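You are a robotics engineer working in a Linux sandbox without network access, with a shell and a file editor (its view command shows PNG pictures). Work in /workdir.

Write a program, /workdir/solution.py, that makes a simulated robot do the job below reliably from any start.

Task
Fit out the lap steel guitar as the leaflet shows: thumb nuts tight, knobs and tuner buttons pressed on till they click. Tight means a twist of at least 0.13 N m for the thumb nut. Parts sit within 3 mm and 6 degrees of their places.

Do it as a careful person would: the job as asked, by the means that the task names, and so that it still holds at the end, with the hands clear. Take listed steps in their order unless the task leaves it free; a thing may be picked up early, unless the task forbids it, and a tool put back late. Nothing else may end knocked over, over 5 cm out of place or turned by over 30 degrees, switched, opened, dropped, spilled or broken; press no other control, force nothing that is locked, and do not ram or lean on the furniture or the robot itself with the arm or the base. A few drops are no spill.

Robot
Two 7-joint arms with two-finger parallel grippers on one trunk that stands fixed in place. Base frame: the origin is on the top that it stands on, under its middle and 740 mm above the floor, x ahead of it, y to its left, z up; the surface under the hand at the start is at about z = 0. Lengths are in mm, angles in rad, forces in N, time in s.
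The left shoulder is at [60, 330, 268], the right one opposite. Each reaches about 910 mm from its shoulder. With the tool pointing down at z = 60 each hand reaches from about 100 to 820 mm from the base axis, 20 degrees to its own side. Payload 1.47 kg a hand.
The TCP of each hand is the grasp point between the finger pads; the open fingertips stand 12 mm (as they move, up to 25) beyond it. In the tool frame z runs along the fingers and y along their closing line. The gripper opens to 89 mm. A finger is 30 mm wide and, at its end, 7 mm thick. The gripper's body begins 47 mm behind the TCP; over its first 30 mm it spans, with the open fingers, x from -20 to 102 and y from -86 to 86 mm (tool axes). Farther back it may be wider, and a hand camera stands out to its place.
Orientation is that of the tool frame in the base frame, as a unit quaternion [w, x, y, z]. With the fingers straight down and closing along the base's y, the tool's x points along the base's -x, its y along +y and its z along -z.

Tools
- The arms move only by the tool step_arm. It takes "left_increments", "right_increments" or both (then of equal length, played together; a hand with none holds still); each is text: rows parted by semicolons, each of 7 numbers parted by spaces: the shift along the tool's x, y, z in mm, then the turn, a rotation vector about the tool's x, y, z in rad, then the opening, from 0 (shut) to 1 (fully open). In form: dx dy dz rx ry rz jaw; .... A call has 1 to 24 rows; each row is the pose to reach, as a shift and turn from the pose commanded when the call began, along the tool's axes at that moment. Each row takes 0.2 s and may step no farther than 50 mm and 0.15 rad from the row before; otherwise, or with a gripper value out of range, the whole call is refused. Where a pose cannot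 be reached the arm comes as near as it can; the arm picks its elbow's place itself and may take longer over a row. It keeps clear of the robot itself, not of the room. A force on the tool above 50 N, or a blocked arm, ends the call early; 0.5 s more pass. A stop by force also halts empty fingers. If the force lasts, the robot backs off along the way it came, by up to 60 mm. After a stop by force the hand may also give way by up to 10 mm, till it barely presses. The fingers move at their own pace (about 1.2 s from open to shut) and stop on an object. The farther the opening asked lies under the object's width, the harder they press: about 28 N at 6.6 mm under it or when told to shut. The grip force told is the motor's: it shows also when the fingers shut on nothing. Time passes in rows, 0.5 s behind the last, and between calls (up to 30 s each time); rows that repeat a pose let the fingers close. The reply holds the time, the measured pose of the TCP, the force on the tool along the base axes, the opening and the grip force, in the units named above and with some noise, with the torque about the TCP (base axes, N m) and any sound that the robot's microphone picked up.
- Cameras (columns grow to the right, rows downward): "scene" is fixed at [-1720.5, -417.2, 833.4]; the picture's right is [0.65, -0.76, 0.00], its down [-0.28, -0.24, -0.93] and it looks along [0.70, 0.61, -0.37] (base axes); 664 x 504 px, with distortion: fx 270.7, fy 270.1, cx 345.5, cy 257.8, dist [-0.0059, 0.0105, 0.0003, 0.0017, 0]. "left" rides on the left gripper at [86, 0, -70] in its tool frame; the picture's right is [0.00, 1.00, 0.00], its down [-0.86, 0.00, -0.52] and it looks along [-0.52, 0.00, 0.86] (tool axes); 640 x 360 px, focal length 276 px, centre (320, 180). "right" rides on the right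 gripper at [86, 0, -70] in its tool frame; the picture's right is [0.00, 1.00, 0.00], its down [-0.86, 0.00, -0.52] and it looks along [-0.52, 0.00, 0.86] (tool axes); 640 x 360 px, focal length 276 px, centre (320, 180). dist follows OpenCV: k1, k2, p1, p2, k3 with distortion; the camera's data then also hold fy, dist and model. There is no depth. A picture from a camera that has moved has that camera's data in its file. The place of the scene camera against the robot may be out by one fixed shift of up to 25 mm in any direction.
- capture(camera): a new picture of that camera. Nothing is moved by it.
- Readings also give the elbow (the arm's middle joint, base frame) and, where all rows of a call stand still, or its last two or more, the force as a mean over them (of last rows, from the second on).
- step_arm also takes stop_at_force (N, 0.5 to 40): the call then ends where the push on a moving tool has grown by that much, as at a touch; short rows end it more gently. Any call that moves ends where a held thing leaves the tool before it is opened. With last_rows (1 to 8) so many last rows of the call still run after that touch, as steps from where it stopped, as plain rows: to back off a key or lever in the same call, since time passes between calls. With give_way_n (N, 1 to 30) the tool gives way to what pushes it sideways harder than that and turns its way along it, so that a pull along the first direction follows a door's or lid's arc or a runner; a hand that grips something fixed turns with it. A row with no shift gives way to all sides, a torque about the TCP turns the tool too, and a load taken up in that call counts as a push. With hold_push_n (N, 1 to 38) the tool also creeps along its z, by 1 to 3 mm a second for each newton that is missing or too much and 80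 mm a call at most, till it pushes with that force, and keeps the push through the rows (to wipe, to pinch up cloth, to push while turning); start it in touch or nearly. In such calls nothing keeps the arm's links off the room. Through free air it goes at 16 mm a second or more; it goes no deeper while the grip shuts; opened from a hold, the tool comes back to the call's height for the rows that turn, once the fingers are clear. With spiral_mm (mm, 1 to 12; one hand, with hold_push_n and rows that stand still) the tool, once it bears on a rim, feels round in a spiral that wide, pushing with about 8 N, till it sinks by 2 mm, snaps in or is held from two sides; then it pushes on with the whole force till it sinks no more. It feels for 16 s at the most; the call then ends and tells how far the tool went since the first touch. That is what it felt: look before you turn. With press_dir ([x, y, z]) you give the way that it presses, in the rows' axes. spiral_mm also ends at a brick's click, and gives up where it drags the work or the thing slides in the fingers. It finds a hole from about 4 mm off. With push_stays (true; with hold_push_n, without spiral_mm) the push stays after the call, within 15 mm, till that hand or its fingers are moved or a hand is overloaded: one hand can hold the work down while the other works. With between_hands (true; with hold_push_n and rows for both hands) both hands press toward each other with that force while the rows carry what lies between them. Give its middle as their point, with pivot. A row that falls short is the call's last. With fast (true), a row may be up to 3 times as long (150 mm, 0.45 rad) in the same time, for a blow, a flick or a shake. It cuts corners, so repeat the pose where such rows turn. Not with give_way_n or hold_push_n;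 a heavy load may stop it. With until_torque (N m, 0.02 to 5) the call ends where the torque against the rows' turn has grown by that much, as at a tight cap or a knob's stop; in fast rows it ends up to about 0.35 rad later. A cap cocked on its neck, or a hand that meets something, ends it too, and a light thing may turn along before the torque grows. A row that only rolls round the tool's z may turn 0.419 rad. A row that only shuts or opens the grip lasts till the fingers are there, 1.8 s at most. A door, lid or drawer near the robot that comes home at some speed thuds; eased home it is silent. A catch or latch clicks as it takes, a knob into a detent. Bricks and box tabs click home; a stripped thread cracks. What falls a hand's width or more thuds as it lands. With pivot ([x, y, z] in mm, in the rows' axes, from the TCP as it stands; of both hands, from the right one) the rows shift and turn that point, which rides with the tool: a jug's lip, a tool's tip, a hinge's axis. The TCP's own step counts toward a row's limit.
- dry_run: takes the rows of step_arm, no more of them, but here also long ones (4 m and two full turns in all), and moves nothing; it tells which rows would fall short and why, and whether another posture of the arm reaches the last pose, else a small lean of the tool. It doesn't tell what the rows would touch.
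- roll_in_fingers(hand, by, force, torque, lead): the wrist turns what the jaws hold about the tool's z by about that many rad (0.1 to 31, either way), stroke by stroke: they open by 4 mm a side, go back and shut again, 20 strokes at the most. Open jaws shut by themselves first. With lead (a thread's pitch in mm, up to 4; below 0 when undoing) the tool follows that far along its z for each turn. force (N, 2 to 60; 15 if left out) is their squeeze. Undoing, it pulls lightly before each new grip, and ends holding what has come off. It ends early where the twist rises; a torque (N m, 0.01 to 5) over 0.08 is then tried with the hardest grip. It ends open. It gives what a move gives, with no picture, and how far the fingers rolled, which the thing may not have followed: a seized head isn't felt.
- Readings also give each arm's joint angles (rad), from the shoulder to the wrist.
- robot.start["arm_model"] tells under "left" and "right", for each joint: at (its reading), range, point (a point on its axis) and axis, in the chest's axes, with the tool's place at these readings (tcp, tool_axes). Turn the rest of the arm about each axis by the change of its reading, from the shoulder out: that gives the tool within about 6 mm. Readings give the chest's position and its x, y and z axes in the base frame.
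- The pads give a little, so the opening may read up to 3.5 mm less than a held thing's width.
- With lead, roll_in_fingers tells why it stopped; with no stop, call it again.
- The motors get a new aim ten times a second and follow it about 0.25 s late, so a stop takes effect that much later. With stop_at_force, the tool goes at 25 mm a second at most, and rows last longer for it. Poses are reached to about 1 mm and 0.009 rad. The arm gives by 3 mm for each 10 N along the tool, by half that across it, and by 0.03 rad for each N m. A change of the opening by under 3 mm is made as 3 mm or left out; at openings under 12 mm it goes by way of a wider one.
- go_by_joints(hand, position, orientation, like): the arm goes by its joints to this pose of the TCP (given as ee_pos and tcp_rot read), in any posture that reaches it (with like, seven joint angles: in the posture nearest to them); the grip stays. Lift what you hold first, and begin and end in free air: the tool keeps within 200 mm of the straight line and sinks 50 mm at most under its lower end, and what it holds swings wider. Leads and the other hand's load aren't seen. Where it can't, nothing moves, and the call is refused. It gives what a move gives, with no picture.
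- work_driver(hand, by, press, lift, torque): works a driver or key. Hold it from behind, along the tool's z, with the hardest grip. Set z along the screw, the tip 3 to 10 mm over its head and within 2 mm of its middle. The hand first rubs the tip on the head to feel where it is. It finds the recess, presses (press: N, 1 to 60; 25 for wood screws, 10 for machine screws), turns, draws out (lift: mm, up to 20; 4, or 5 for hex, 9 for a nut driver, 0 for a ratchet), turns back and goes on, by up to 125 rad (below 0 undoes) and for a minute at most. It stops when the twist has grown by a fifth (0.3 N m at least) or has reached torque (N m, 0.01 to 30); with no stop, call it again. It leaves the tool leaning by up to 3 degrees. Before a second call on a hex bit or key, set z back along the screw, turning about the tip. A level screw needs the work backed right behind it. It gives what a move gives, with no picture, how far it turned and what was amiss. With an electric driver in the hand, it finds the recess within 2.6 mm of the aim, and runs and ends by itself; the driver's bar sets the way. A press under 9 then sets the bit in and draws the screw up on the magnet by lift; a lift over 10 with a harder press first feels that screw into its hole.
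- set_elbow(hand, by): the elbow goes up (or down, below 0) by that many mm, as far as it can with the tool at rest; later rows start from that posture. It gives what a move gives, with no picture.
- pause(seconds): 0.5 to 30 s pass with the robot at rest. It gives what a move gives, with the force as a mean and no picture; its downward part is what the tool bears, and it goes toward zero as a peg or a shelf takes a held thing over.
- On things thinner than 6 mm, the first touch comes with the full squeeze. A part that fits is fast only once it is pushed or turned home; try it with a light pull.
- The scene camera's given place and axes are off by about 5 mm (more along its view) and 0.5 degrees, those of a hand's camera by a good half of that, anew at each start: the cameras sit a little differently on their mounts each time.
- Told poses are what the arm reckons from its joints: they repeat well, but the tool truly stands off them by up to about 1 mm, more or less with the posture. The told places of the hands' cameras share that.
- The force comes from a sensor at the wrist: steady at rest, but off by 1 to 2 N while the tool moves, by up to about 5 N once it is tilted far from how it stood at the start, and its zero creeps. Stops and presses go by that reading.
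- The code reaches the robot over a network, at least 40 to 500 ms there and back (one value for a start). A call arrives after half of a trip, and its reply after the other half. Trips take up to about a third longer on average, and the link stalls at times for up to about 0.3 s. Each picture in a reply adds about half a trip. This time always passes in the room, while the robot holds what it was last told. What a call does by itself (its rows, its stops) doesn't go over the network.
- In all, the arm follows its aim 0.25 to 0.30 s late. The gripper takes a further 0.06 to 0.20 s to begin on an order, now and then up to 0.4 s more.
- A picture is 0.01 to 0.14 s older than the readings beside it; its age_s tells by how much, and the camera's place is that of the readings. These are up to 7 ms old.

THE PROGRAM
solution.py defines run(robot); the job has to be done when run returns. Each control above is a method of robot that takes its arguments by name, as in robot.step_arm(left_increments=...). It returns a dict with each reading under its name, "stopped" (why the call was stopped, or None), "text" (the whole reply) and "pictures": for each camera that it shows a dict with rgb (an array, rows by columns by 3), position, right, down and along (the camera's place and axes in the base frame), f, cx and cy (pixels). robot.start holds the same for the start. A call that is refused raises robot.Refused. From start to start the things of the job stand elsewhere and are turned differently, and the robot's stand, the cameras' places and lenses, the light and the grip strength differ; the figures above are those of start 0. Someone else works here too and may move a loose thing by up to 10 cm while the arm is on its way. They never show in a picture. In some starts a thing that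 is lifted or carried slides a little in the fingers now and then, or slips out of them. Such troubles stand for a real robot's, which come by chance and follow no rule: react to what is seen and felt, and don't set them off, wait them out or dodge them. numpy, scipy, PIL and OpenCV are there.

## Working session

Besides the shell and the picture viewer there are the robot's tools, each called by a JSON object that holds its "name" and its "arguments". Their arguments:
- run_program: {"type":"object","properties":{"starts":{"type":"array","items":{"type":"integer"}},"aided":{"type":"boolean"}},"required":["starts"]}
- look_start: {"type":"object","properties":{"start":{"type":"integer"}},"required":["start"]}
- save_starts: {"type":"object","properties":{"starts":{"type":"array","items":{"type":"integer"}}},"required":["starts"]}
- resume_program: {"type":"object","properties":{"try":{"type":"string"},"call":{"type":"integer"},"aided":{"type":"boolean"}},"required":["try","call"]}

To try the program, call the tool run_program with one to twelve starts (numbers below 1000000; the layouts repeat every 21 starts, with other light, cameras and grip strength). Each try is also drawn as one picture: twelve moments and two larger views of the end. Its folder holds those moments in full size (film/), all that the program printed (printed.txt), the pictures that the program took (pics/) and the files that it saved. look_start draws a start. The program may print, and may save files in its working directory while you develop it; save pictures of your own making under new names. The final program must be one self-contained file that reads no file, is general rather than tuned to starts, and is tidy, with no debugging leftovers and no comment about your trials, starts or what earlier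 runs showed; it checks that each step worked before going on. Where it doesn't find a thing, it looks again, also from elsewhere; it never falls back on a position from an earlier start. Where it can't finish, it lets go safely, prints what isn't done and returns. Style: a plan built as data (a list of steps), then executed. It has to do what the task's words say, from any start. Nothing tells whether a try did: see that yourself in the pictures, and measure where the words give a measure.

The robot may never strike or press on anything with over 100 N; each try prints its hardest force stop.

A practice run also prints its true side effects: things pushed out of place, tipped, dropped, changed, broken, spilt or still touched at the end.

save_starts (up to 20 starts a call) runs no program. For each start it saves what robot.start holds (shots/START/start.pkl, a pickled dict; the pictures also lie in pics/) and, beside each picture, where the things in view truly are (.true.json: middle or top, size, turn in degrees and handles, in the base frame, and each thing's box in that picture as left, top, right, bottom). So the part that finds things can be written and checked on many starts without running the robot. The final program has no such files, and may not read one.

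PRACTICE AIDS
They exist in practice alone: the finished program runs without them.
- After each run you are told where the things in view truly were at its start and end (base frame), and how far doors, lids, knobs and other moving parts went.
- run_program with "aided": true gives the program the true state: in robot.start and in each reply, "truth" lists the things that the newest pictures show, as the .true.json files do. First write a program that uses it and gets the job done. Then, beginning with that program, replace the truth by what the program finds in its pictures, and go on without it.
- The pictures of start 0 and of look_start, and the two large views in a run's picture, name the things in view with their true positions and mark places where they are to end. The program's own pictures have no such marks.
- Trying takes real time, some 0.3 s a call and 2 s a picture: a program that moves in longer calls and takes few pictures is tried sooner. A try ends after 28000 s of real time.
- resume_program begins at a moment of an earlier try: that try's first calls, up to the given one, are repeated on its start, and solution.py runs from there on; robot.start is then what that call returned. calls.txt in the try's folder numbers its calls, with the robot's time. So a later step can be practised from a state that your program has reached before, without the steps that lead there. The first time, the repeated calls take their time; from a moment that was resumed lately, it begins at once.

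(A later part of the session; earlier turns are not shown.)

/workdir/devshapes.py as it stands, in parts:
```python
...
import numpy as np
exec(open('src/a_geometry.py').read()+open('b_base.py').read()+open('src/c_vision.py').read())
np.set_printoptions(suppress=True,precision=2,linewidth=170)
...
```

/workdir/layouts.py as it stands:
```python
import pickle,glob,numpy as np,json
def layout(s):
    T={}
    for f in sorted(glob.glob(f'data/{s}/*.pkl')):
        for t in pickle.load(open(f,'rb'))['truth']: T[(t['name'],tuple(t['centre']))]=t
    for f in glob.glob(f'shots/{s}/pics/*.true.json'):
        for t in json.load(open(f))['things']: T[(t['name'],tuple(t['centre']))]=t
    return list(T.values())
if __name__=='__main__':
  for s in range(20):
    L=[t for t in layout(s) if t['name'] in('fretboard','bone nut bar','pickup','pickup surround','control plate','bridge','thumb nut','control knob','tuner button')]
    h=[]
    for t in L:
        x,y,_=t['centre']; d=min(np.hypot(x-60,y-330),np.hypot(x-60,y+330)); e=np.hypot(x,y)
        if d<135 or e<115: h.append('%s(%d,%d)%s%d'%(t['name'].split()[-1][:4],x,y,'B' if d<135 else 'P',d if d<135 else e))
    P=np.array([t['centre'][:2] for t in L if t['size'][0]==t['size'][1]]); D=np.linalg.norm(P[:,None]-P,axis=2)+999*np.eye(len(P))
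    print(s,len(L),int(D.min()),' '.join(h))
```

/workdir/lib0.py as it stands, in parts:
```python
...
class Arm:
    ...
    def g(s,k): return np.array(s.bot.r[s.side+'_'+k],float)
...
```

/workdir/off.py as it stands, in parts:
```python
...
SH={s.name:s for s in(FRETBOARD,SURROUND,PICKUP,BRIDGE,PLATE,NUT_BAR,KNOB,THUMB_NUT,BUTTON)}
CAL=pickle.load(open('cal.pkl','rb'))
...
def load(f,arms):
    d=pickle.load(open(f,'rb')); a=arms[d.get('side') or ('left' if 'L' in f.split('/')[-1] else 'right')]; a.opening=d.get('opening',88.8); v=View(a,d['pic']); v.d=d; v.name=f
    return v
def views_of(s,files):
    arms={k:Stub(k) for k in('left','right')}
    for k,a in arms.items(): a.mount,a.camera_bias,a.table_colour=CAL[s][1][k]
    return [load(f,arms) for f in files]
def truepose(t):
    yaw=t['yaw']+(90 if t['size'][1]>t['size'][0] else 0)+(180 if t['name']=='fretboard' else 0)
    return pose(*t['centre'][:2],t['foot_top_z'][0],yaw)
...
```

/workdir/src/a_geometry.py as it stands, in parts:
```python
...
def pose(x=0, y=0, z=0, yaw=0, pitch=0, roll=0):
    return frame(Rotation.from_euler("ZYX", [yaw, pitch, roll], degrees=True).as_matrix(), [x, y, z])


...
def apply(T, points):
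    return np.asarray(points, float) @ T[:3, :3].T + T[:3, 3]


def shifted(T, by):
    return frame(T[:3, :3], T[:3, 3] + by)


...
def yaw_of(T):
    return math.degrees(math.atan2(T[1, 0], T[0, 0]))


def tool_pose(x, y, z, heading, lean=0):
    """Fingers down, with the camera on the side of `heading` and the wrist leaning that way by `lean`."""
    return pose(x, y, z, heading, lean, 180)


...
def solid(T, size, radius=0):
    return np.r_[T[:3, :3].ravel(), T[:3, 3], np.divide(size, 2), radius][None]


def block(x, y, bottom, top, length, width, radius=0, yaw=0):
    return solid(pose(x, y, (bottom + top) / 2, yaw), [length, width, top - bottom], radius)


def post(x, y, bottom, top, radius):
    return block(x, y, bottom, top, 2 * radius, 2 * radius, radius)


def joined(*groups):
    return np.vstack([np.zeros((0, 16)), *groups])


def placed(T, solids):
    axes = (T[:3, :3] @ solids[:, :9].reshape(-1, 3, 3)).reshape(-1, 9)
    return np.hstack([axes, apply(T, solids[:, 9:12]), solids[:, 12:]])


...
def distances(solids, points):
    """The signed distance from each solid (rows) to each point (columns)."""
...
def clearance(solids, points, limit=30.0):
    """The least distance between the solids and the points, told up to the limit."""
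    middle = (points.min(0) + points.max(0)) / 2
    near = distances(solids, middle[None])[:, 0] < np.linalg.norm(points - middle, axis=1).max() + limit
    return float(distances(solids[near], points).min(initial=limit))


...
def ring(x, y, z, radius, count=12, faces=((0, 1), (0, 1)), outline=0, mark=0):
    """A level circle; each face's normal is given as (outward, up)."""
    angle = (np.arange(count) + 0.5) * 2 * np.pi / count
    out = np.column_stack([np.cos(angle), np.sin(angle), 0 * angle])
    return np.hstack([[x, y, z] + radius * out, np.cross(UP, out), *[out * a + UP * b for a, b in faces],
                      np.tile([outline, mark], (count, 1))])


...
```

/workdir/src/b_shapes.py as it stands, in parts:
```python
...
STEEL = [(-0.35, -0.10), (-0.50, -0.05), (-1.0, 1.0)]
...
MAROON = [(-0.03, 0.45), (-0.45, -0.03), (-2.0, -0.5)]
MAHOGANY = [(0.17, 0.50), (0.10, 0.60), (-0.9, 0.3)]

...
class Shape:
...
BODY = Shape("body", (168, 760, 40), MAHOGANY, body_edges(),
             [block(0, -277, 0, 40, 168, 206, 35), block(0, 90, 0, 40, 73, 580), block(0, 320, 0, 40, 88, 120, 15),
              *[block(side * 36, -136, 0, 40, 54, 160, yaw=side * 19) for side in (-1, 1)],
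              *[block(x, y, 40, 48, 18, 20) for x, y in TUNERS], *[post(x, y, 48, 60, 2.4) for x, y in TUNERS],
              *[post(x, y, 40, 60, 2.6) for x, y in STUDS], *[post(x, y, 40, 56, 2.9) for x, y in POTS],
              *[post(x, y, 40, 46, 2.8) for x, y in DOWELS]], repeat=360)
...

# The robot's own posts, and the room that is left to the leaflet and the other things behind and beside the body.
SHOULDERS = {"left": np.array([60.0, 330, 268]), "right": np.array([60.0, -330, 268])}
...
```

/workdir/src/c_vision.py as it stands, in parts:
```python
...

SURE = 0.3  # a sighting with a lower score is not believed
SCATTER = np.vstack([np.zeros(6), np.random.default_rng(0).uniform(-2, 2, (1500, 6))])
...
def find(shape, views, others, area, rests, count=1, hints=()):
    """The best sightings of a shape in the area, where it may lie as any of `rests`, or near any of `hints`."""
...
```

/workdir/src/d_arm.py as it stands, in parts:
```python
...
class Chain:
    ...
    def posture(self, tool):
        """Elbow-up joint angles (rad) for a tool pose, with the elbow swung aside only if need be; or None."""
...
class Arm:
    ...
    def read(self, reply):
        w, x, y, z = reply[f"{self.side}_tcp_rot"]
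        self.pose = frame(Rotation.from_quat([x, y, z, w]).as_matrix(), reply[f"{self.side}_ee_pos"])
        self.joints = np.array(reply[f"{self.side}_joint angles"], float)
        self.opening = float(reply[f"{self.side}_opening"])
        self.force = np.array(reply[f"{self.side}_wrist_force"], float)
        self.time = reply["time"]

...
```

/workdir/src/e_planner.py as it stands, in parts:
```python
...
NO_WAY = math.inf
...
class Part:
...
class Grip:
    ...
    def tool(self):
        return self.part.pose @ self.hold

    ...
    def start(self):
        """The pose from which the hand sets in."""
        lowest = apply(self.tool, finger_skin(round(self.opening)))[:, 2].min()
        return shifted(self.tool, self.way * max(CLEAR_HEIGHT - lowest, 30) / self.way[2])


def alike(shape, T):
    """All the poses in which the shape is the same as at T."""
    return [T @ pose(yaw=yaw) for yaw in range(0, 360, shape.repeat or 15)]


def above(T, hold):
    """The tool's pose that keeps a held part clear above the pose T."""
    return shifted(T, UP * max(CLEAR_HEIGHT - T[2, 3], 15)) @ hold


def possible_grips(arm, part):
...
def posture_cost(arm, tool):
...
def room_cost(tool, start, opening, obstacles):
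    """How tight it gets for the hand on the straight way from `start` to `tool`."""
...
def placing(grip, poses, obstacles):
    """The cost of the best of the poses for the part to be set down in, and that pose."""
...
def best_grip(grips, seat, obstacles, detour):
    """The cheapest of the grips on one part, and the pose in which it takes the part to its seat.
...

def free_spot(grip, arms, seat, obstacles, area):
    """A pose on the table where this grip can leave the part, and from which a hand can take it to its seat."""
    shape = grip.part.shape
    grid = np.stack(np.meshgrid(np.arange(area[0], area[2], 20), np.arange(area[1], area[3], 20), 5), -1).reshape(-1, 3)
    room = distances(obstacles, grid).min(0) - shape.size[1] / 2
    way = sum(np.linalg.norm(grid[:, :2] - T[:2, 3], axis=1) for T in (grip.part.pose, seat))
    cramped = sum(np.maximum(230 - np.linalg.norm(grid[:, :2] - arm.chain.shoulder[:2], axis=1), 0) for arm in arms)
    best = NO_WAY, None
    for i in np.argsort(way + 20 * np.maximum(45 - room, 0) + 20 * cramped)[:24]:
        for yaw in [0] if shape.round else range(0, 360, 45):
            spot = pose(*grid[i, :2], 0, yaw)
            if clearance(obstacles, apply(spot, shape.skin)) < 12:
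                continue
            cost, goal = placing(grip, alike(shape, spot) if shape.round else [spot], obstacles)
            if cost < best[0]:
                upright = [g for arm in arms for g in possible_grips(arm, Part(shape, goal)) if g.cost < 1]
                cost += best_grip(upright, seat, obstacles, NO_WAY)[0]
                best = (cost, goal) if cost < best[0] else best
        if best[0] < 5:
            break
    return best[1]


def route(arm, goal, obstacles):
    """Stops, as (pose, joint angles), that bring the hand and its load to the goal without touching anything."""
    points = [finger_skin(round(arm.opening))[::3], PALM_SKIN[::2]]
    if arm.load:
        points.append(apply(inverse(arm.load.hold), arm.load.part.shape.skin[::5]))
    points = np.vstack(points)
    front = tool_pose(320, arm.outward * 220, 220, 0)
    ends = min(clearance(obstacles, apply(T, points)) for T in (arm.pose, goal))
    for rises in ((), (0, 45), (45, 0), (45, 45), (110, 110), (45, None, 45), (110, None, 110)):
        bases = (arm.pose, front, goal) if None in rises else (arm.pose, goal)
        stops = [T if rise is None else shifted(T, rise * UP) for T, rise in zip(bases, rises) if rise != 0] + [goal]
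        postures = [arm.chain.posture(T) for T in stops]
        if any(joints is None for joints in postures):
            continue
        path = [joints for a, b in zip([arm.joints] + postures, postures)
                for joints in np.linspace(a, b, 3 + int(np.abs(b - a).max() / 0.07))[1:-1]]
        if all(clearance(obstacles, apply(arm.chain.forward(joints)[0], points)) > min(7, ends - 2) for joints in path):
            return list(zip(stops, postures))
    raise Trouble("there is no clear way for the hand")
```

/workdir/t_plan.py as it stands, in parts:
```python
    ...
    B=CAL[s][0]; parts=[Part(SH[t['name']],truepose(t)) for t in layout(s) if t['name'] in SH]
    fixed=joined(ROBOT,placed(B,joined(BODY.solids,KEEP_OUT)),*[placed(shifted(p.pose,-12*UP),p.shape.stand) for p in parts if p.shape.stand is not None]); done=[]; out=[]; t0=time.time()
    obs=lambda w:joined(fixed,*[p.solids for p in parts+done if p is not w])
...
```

View /workdir/v/a.png

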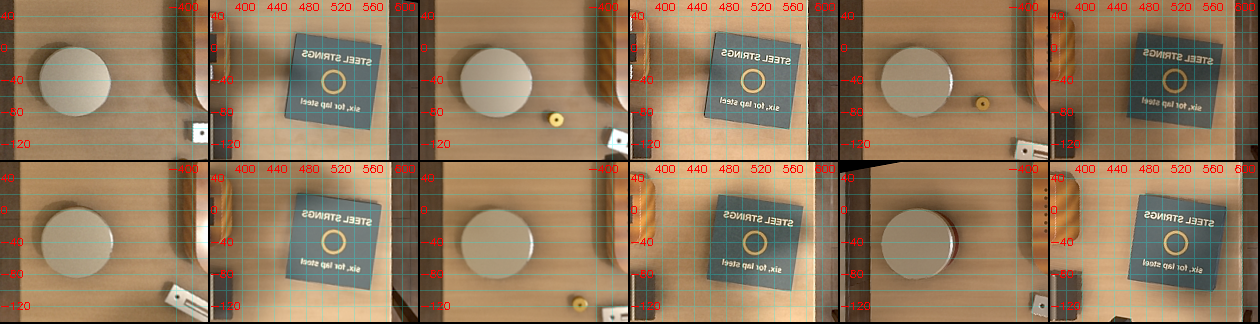

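```bash
cd /workdir; python - <<'E'
s=open('src/b_shapes.py').read()
s=s[:s.index("# The robot's own posts")]+'''BYSTANDERS = [Shape("packet of strings", (110, 110, 18), SLATE, [box(110, 110, 0, 18, 5)], [block(0, 0, 0, 18, 114, 114)]),
              Shape("tin of wax", (90, 90, 32), STEEL, [ring(0, 0, 31.5, 44.5, 60)], [post(0, 0, 0, 33, 46)], repeat=0)]

ROBOT = joined(*[post(60, y, 0, top, radius) for y in (-330, 330) for top, radius in ((330, 49), (9, 63))],
               post(0, 0, 0, 55, 50), post(0, 0, 55, 85, 42), block(-5, 0, 78, 108, 150, 56), post(0, 0, 108, 500, 25))
TABLE = block(0, 0, -50, 0, 3000, 3000)
BACKDROP = solid(pose(100, 0, 0, pitch=28) @ pose(100, 0, 140), [200, 900, 320])  # room left for the leaflet's easel
'''
s=s.replace("MAHOGANY = ","SLATE = [(-1.2, -0.35), (-0.9, -0.25), (-1.5, 0.3)]\nMAHOGANY = ")
open('src/b_shapes.py','w').write(s)
s=open('src/c_vision.py').read()
s=s.replace("SURE = 0.3 ","SURE = 0.45 ")
open('src/c_vision.py','w').write(s)
s=open('src/e_planner.py').read()
a=s.index('def free_spot'); b=s.index('def route')
s=s[:a]+'''def free_spot(grip, arms, seat, obstacles, area):
    """A pose on the table where this grip can leave the part, and from which a hand can take it to its seat."""
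    shape = grip.part.shape
    spots = [pose(x, y, 0, yaw) for x in np.arange(area[0], area[2], 25) for y in np.arange(area[1], area[3], 25)
             for yaw in ([0] if shape.round else range(0, 360, 45))]
    spine = np.linspace(-0.5, 0.5, 5)[:, None] * [shape.size[0] - shape.size[1], 0, 0] + [0, 0, 5]

    def dislike(spot):
        room = distances(obstacles, apply(spot, spine)).min() - shape.size[1] / 2
        cramped = sum(max(230 - math.dist(spot[:2, 3], arm.chain.shoulder[:2]), 0) for arm in arms)
        way = math.dist(spot[:2, 3], grip.part.pose[:2, 3]) + math.dist(spot[:2, 3], seat[:2, 3])
        return NO_WAY if room < 10 else way + 20 * max(40 - room, 0) + 10 * cramped

    best, tried = (NO_WAY, None), 0
    for rank, i in sorted((dislike(spot), i) for i, spot in enumerate(spots))[:400]:
        if rank == NO_WAY or best[0] < 5 + tried / 2 or tried > 40:
            break
        cost, goal = placing(grip, alike(shape, spots[i]) if shape.round else [spots[i]], obstacles)
        if cost < best[0]:
            upright = [g for arm in arms for g in possible_grips(arm, Part(shape, goal)) if g.cost < 0.5]
            cost += best_grip(upright, seat, obstacles, NO_WAY)[0]
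            best, tried = (cost, goal) if cost < best[0] else best, tried + 1
    return best[1]


'''+s[b:]
open('src/e_planner.py','w').write(s)
s=open('t_plan.py').read().replace("KEEP_OUT))","BACKDROP)),placed(B@pose(-42,515,0,8),BYSTANDERS[0].solids),placed(B@pose(-42,-525),BYSTANDERS[1].solids)")
open('t_plan.py','w').write(s)
E
cat > t.py <<'E'
from off import *
SURE=.05
for s in range(0,20,2):
    V=views_of(s,sorted(glob.glob(f'data/{s}/top*.pkl'))); B=CAL[s][0]; O=joined(ROBOT,placed(B,BODY.solids))
    print(s,[['%s %.0f f%.2f s%.2f c%.2f'%((f.pose[:2,3]-B[:2,3]).round(),yaw_of(f.pose),f.fit,f.share,f.colour) for f in find(sh,V,O,(20,-760,520,760),[pose()],2)] for sh in BYSTANDERS])
E
python t.py; python t_plan.py 0 1 8 10 19
```

```text
0 [['[-42. 514.] 98 f0.82 s1.45 c0.78'], ['[ -41. -523.] 0 f0.61 s2.00 c0.95']]
2 [['[-41. 515.] 98 f0.69 s1.43 c0.76'], ['[ -42. -523.] 0 f0.64 s2.00 c0.97']]
4 [['[-42. 514.] 98 f0.77 s1.45 c0.78'], ['[ -41. -523.] -0 f0.57 s2.00 c0.95']]
6 [['[-41. 515.] 98 f0.77 s1.45 c0.75'], ['[ -42. -523.] -0 f0.61 s2.00 c0.98']]
8 [['[-41. 515.] 8 f0.74 s1.42 c0.74'], ['[ -43. -524.] 0 f0.60 s1.43 c0.96']]
10 [['[-42. 515.] 8 f0.82 s1.42 c0.74'], ['[ -42. -524.] 0 f0.70 s1.38 c0.91']]
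12 [['[-42. 515.] 98 f0.87 s1.53 c0.79'], ['[ -43. -524.] 0 f0.58 s1.47 c0.85']]
14 [['[-42. 514.] 98 f0.84 s1.52 c0.78'], ['[ -42. -524.] 0 f0.55 s1.43 c0.79']]
16 [['[-42. 514.] 98 f0.86 s1.52 c0.78'], ['[ -41. -524.] 0 f0.62 s1.40 c0.79']]
18 [['[-41. 515.] 8 f0.75 s1.63 c0.78'], ['[ -41. -524.] -0 f0.71 s2.00 c0.96']]
0 17s fret:r3 | bar:l6 end o0 | pick:r0 | plat:l5 o-10 | surr:r1 | brid:r9 L10 end o0 | nut:l7 | nut:r15 L25 ->(300,-375) | nut:r0 | knob:r0 | knob:r1 | butt:l0 | butt:r12 ->(175,125) | butt:l0 | butt:r12 ->(175,125) | butt:l1 | butt:r12 ->(175,125) | butt:l0 | butt:l16 L35 ->(175,125) | butt:l0 | butt:l16 L35 ->(300,300) | butt:l1
1 14s fret:r3 | bar:l0 | pick:r1 | plat:r3 o10 | surr:r1 | brid:l9 | nut:l4 | nut:r14 L15 ->(300,-375) | nut:r0 | knob:r0 | knob:r1 | butt:r12 ->(175,125) | butt:l0 | butt:r12 ->(175,125) | butt:l0 | butt:r12 ->(175,125) | butt:l1 | butt:l14 L15 ->(175,125) | butt:l0 | butt:l15 L25 ->(300,300) | butt:l1 | butt:l15 L25 ->(300,300) | butt:l1
8 11s fret:r1 | bar:l0 | pick:r1 | plat:r14 L-10 o6 | surr:r9 L20 o-6 | brid:r7 L20 o6 | nut:r0 | nut:r16 L35 ->(250,-175) | nut:r0 | knob:r0 | knob:l12 ->(250,-175) | knob:r1 | butt:l0 | butt:l1 | butt:r4 | butt:r12 ->(175,125) | butt:l0 | butt:r4 | butt:r15 L15 ->(200,150) | butt:r3
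10 14s fret:r1 | bar:l0 | pick:r1 | plat:l15 L-10 o-4 | surr:l42 L-10 o-14 n ->(250,-150) | surr:r0 | brid:r7 L20 o6 | nut:r0 | nut:r15 L25 ->(250,-175) | nut:r0 | knob:r0 | knob:l12 ->(250,-175) | knob:r1 | butt:l0 | butt:l2 | butt:r4 | butt:r13 ->(175,125) | butt:l0 | butt:r6 | butt:r14 L15 ->(200,125) | butt:l0
19 12s fret:r1 | bar:l0 | pick:r3 L10 o-6 | plat:l26 ->**NOSPOT | surr:r19 L30 o20 | brid:r1 | nut:r14 L15 ->(275,-225) | nut:r0 | nut:r16 L35 ->(275,-225) | nut:r0 | knob:l13 ->(275,-200) | knob:r0 | knob:l14 ->(275,-200) | knob:r0 | butt:l0 | butt:l0 | butt:l0 | butt:l0 | butt:l0 | butt:r1
```

```bash
cd /workdir; sed -i 's/else way + 20 \* max(40 - room, 0) + 10 \* cramped/else way + 40 * max(40 - room, 0) + 10 * cramped/' src/e_planner.py; cat > t.py <<'E'
from off import *
import types
s=19
rob=types.SimpleNamespace(start=pickle.load(open(f'shots/{s}/start.pkl','rb'))); arms=[Arm(rob,k) for k in('left','right')]
B=CAL[s][0]; parts=[Part(SH[t['name']],truepose(t)) for t in layout(s) if t['name'] in SH]
fixed=joined(ROBOT,placed(B,joined(BODY.solids,BACKDROP)),*[placed(shifted(p.pose,-12*UP),p.shape.stand) for p in parts if p.shape.stand is not None])
p=[p for p in parts if p.shape is PLATE][0]; O=joined(fixed,*[q.solids for q in parts if q is not p and q.shape not in(FRETBOARD,NUT_BAR,PICKUP)]); seat=B@pose(64,-247,40,90)
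c,g,goal=best_grip([g for a in arms for g in possible_grips(a,p)],seat,O,25); print(c,g.arm.side,g.lean,yaw_of(g.tool),goal)
for xy in((250,-150),(250,-200),(200,-100),(175,-100),(300,-150)):
  for yaw in range(0,360,45):
    T=pose(*xy,0,yaw); print(xy,yaw,'%.1f'%clearance(O,apply(T,PLATE.skin)),'%.1f'%placing(g,[T],O)[0],'%.1f'%best_grip([g for arm in arms for g in possible_grips(arm,Part(PLATE,T)) if g.cost<.5],seat,O,NO_WAY)[0],end=' | ')
  print()
for h in possible_grips(arms[1],p):
    if h.cost<.5: print([ (posture_cost(h.arm,T@h.hold),room_cost(T@h.hold,above(T,h.hold),36,O)) for T in alike(PLATE,seat)])
E
python t.py
```

```text
26.30365239813916 left 0 -61.0 None
(250, -150) 0 24.5 0.6 1.3 | (250, -150) 45 3.3 1.0 0.7 | (250, -150) 90 -2.0 2.4 1.5 | (250, -150) 135 3.8 2.3 1.9 | (250, -150) 180 24.5 1.0 1.3 | (250, -150) 225 3.3 0.6 0.7 | (250, -150) 270 -2.0 0.2 1.3 | (250, -150) 315 3.8 0.2 1.9 | 
(250, -200) 0 -4.0 1.5 inf | (250, -200) 45 12.0 1.9 inf | (250, -200) 90 27.5 3.5 inf | (250, -200) 135 12.0 3.1 inf | (250, -200) 180 -4.0 1.9 inf | (250, -200) 225 12.0 1.5 inf | (250, -200) 270 27.5 1.1 inf | (250, -200) 315 12.0 1.1 inf | 
(200, -100) 0 -4.0 inf inf | (200, -100) 45 -1.5 inf inf | (200, -100) 90 -4.0 inf inf | (200, -100) 135 -4.0 inf inf | (200, -100) 180 -4.0 inf inf | (200, -100) 225 -1.5 inf inf | (200, -100) 270 -4.0 inf inf | (200, -100) 315 -4.0 inf inf | 
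(175, -100) 0 -2.0 inf inf | (175, -100) 45 -4.0 1.0 1.4 | (175, -100) 90 -4.0 3.2 1.2 | (175, -100) 135 9.9 inf inf | (175, -100) 180 -2.0 inf inf | (175, -100) 225 -4.0 0.5 1.3 | (175, -100) 270 -4.0 0.3 1.4 | (175, -100) 315 9.9 inf inf | 
(300, -150) 0 -4.0 0.8 2.4 | (300, -150) 45 -4.0 5.2 7.8 | (300, -150) 90 -2.0 inf inf | (300, -150) 135 -4.0 7.0 8.6 | (300, -150) 180 -4.0 1.3 3.1 | (300, -150) 225 -4.0 4.9 8.3 | (300, -150) 270 -2.0 inf inf | (300, -150) 315 -4.0 4.4 8.7 | 
[(np.float64(0.8670187208054475), 0.0), (np.float64(0.7039456842876222), 0.0)]
[(np.float64(0.7039456842876222), 0.0), (np.float64(0.8670187208054475), 0.0)]
```

```bash
cd /workdir; cat >> t.py <<'E'
print('----')
for h in possible_grips(arms[1],Part(PLATE,pose(250,-200,0,90))):
    if h.cost<.5:
        h.opening=44; print(h.tool[:3,3],posture_cost(h.arm,h.tool),posture_cost(h.arm,h.start),room_cost(h.tool,h.start,44,O))
c=arms[1].chain
for d in range(170,260,10):
    print(d,[c.posture(tool_pose(60+d,-330,z,0)) for z in(15,35,95)])
E
python t.py | sed -n '/----/,$p'
```

```text
----
[ 250.   -200.     25.46] inf 0.48593664690363947 0.00928269880979674
[ 250.   -200.     25.46] inf 1.0850013096145048 0.00928269880979674
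170 [None, None, None]
180 [None, None, None]
190 [None, None, None]
200 [None, None, array([-0.  , -0.88,  0.  ,  3.12,  0.  ,  0.89, -0.  ])]
210 [None, None, array([-0.  , -0.81,  0.  ,  3.09,  0.  ,  0.85, -0.  ])]
220 [array([-0.  , -0.3 ,  0.  ,  3.12,  0.  ,  0.31, -0.  ]), array([-0.  , -0.43,  0.  ,  3.12,  0.  ,  0.45, -0.  ]), array([-0.  , -0.74,  0.  ,  3.06,  0.  ,  0.82, -0.  ])]
230 [array([-0.  , -0.26,  0.  ,  3.09,  0.  ,  0.31, -0.  ]), array([-0.  , -0.38,  0.  ,  3.09,  0.  ,  0.44, -0.  ]), array([-0.  , -0.68,  0.  ,  3.03,  0.  ,  0.79, -0.  ])]
240 [array([-0.  , -0.22,  0.  ,  3.06,  0.  ,  0.3 , -0.  ]), array([-0.  , -0.34,  0.  ,  3.05,  0.  ,  0.43, -0.  ]), array([-0.  , -0.62,  0.  ,  3.  ,  0.  ,  0.76, -0.  ])]
250 [array([-0.  , -0.18,  0.  ,  3.02,  0.  ,  0.3 , -0.  ]), array([-0.  , -0.3 ,  0.  ,  3.02,  0.  ,  0.42, -0.  ]), array([-0.  , -0.57,  0.  ,  2.97,  0.  ,  0.74, -0.  ])]
```

```bash
cd /workdir; ls; wc -l src/*; cat src/a_geometry.py
```

```text
b_base.py
ba.py
body.py
cal.pkl
data
devshapes.py
edge0.py
geo1.npy
geo1.py
geo2.pkl
geo2.py
kin0.py
layouts.py
lib0.py
mont.py
off.py
pics
pl.py
rect.py
runs
shapes.pkl
shots
solution.py
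src
start0
t.py
t_cal.py
t_det.py
t_fit.py
t_plan.py
v
zoom.py
  252 src/a_geometry.py
  117 src/b_shapes.py
  265 src/c_vision.py
  139 src/d_arm.py
  198 src/e_planner.py
  971 total
"""Fits out the lap steel guitar with two arms and their hand cameras.

The job is the list PLAN. Every thing is known by its shape alone: it is found by its colour and placed exactly by
laying its edges over the pictures. Lengths are in mm, forces in N, and angles in degrees unless a name says rad.
"""
import math
from dataclasses import dataclass
from functools import lru_cache

import cv2
import numpy as np
from scipy.spatial.transform import Rotation

# ------------------------------------------------------------------------------------------------------- poses

UP = np.array([0.0, 0.0, 1.0])


def frame(axes, place):
    T = np.eye(4)
    T[:3, :3], T[:3, 3] = axes, place
    return T


def pose(x=0, y=0, z=0, yaw=0, pitch=0, roll=0):
    return frame(Rotation.from_euler("ZYX", [yaw, pitch, roll], degrees=True).as_matrix(), [x, y, z])


def inverse(T):
    return frame(T[:3, :3].T, -T[:3, :3].T @ T[:3, 3])


def apply(T, points):
    return np.asarray(points, float) @ T[:3, :3].T + T[:3, 3]


def shifted(T, by):
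    return frame(T[:3, :3], T[:3, 3] + by)


def nudged(T, step, about):
    """T after a shift step[:3] and a turn step[3:] (rotation vector, rad) about the given point."""
    turn = Rotation.from_rotvec(step[3:]).as_matrix()
    return frame(turn @ T[:3, :3], turn @ (T[:3, 3] - about) + about + step[:3])


def rotation_rad(T):
    return Rotation.from_matrix(T[:3, :3]).as_rotvec()


def angle_between(a, b):
    return math.degrees(math.acos(np.clip(np.dot(a, b), -1, 1)))


def yaw_of(T):
    return math.degrees(math.atan2(T[1, 0], T[0, 0]))


def tool_pose(x, y, z, heading, lean=0):
    """Fingers down, with the camera on the side of `heading` and the wrist leaning that way by `lean`."""
    return pose(x, y, z, heading, lean, 180)


# ------------------------------------------------------------------------------------------------------ solids
# A solid is a row: its axes (9), middle (3), half sizes (3) and the radius of its upright corners (1).


def solid(T, size, radius=0):
    return np.r_[T[:3, :3].ravel(), T[:3, 3], np.divide(size, 2), radius][None]


def block(x, y, bottom, top, length, width, radius=0, yaw=0):
    return solid(pose(x, y, (bottom + top) / 2, yaw), [length, width, top - bottom], radius)


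def post(x, y, bottom, top, radius):
    return block(x, y, bottom, top, 2 * radius, 2 * radius, radius)


def joined(*groups):
    return np.vstack([np.zeros((0, 16)), *groups])


def placed(T, solids):
    axes = (T[:3, :3] @ solids[:, :9].reshape(-1, 3, 3)).reshape(-1, 9)
    return np.hstack([axes, apply(T, solids[:, 9:12]), solids[:, 12:]])


def in_solid_axes(solids, points):
    return (points[None] - solids[:, None, 9:12]) @ solids[:, :9].reshape(-1, 3, 3)


def distances(solids, points):
    """The signed distance from each solid (rows) to each point (columns)."""
    radius = solids[:, 15:]
    x, y, z = np.moveaxis(np.abs(in_solid_axes(solids, points)) - solids[:, None, 12:15], 2, 0)

    def corner(a, b):
        return np.hypot(np.maximum(a, 0), np.maximum(b, 0)) + np.minimum(np.maximum(a, b), 0)

    return corner(corner(x + radius, y + radius) - radius, z)


def clearance(solids, points, limit=30.0):
    """The least distance between the solids and the points, told up to the limit."""
    middle = (points.min(0) + points.max(0)) / 2
    near = distances(solids, middle[None])[:, 0] < np.linalg.norm(points - middle, axis=1).max() + limit
    return float(distances(solids[near], points).min(initial=limit))


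def tops(solids):
    return solids[:, 11] + (np.abs(solids[:, 6:9]) * solids[:, 12:15]).sum(1)


def hidden(solids, points, eye, margin=0.5):
    """Which points the solids hide from the eye. Round solids count as eight-sided."""
    sides = np.array([[1, 0, 0], [0, 1, 0], [0, 0, 1], [0.7071, 0.7071, 0], [0.7071, -0.7071, 0]]).T
    slant = (solids[:, 12:14].sum(1) - 2 * solids[:, 15]) * 0.7071 + solids[:, 15]
    half = np.column_stack([solids[:, 12:15], slant, slant])[:, None] + margin
    start = in_solid_axes(solids, eye[None]) @ sides
    way = in_solid_axes(solids, points) @ sides - start + 1e-9
    a, b = (-half - start) / way, (half - start) / way
    enters, leaves = np.minimum(a, b).max(2), np.maximum(a, b).min(2)
    return ((enters < leaves) & (leaves > 0) & (enters < 1 - 2 / np.linalg.norm(points - eye, axis=1))).any(0)


def skin(solids, most=7, spacing=4.0):
    """Points spread over the surfaces of the solids."""
    points = []
    for row in solids:
        half, radius = row[12:15], row[15]
        counts = np.clip(np.ceil(2 * half / spacing).astype(int) + 1, 2, most)
        grid = np.stack(np.meshgrid(*[np.linspace(-1, 1, n) for n in counts]), -1).reshape(-1, 3)
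        grid = grid[np.abs(grid).max(1) > 0.999] * half
        over = np.sign(grid[:, :2]) * np.maximum(np.abs(grid[:, :2]) - (half[:2] - radius), 0)
        grid[:, :2] -= over * np.maximum(1 - radius / (np.linalg.norm(over, axis=1, keepdims=True) + 1e-9), 0)
        points.append(grid @ row[:9].reshape(3, 3).T + row[9:12])
    return np.vstack(points)


# ------------------------------------------------------------------------------------------------------- edges
# An edge point is a row: its place (3), its direction (3), the normals of the two faces that meet there (6),
# whether it shows only on the outline (1), and whether it bounds a dark (1) or a bright (-1) mark, or neither (0).

DARK, BRIGHT = 1, -1


def line(a, b, faces=(UP, UP), outline=0, mark=0, gap=2.5):
    a, b = np.array(a, float), np.array(b, float)
    length = np.linalg.norm(b - a)
    count = max(2, round(length / gap))
    along = 0.06 + 0.88 * (np.arange(count)[:, None] + 0.5) / count
    return np.hstack([a + along * (b - a), np.tile(np.r_[(b - a) / length, *faces, outline, mark], (count, 1))])


def polygon(corners, z, mark=0, gap=2.5):
    """A flat figure that faces up, with its corners counterclockwise."""
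    return np.vstack([line([*a, z], [*b, z], mark=mark, gap=gap) for a, b in zip(corners, np.roll(corners, -1, 0))])


def corners_of(x, y, length, width):
    return np.array([[1, -1], [1, 1], [-1, 1], [-1, -1]]) * [length / 2, width / 2] + [x, y]


def stripe(x, z, length, width, mark, gap):
    """The two long sides of a thin line that runs along y."""
    ends = corners_of(x, 0, width, length)
    return np.vstack([line([*ends[i], z], [*ends[i + 1], z], mark=mark, gap=gap) for i in (0, 2)])


def box(length, width, bottom, top, gap=2.5):
    """The twelve edges of a box; the long ones are sampled more thinly, so that the ends have a say."""
    corners = corners_of(0, 0, length, width)
    normals = [[1, 0, 0], [0, 1, 0], [-1, 0, 0], [0, -1, 0]]
    edges = []
    for i, (a, b) in enumerate(zip(corners, np.roll(corners, -1, 0))):
        step = gap * (1.5 if i % 2 else 0.8)
        edges += [line([*a, top], [*b, top], (normals[i], UP), gap=step),
                  line([*a, bottom], [*b, bottom], (normals[i], -UP), gap=step),
                  line([*a, bottom], [*a, top], (normals[i], normals[i - 1]), outline=1, gap=gap)]
    return np.vstack(edges)


def ring(x, y, z, radius, count=12, faces=((0, 1), (0, 1)), outline=0, mark=0):
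    """A level circle; each face's normal is given as (outward, up)."""
    angle = (np.arange(count) + 0.5) * 2 * np.pi / count
    out = np.column_stack([np.cos(angle), np.sin(angle), 0 * angle])
    return np.hstack([[x, y, z] + radius * out, np.cross(UP, out), *[out * a + UP * b for a, b in faces],
                      np.tile([outline, mark], (count, 1))])


def flank(x, y, low, high, gap=1.5, facets=24):
    """The outline of a cone's side between two (radius, height) points."""
    def out(i):
        return np.array([math.cos(2 * math.pi * i / facets), math.sin(2 * math.pi * i / facets), 0])

    def normal(i):
        return out(i) * (high[1] - low[1]) + UP * (low[0] - high[0])

    return np.vstack([line([x, y, low[1]] + low[0] * out(i), [x, y, high[1]] + high[0] * out(i),
                           (normal(i - 0.5), normal(i + 0.5)), outline=1, gap=gap) for i in range(facets)])


def turned(*profile):
    """The edges of a round part, from its (radius, height) profile, bottom to top."""
    steps = list(zip(profile, profile[1:]))
    normals = [(0, -1)] + [(b[1] - a[1], a[0] - b[0]) for a, b in steps] + [(0, 1)]
    rings = [ring(0, 0, z, r, 32, normals[i:i + 2], outline=0 < i < len(steps)) for i, (r, z) in enumerate(profile)]
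    return np.vstack(rings + [flank(0, 0, a, b) for a, b in steps if b[1] - a[1] > 2])


def moved(T, edges):
    turned_vectors = (edges[:, :12].reshape(-1, 3) @ T[:3, :3].T).reshape(-1, 12)
    turned_vectors[:, :3] += T[:3, 3]
    return np.hstack([turned_vectors, edges[:, 12:]])


# -------------------------------------------------------------------------------------------------------- hand

FULL_OPENING = 88.8
FINGER_HALF_WIDTH = 15
CAMERA = pose(86, 0, -70, 90, 0, -31.15)


def fingertip(opening):
    """How far the fingertips stand beyond the TCP."""
    return math.sqrt(55 ** 2 - (35.5 - (FULL_OPENING - opening) / 2) ** 2) - 30


def finger_solids(opening):
    """The fingers and their links, in the tool frame."""
    tip, solids = fingertip(opening), []
    base = np.array([opening / 2 + 9, tip - 41])
    knuckle = np.array([48 + 0.32 * opening, -38 - 0.36 * opening]) + [-3, 0]
    link, (y, z) = knuckle - base, (knuckle + base) / 2
    for side in (-1, 1):
        solids += [block(0, side * (opening / 2 + 3.5), tip - 11, tip, 2 * FINGER_HALF_WIDTH, 7),
                   block(0, side * (opening / 2 + 6), tip - 44, tip - 11, 2 * FINGER_HALF_WIDTH + 1, 12),
                   solid(pose(0, side * y, z, roll=side * math.degrees(math.atan2(link[1], link[0]))),
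                         [19, np.linalg.norm(link) + 20, 20])]
    return joined(*solids)


PALM = joined(block(0, 0, -100, -47, 62, 102, 12), block(0, 0, -165, -100, 76, 102, 25),
              block(-45, 0, -122, -85, 26, 36), solid(pose(92, 0, -83, pitch=-31), [32, 32, 32]),
              block(55, 0, -110, -92, 60, 30), post(0, 0, -270, -165, 41))
PALM_SKIN = skin(PALM, 5)


@lru_cache(maxsize=None)
def finger_skin(opening):
    return skin(finger_solids(opening), 6, 6.0)
```

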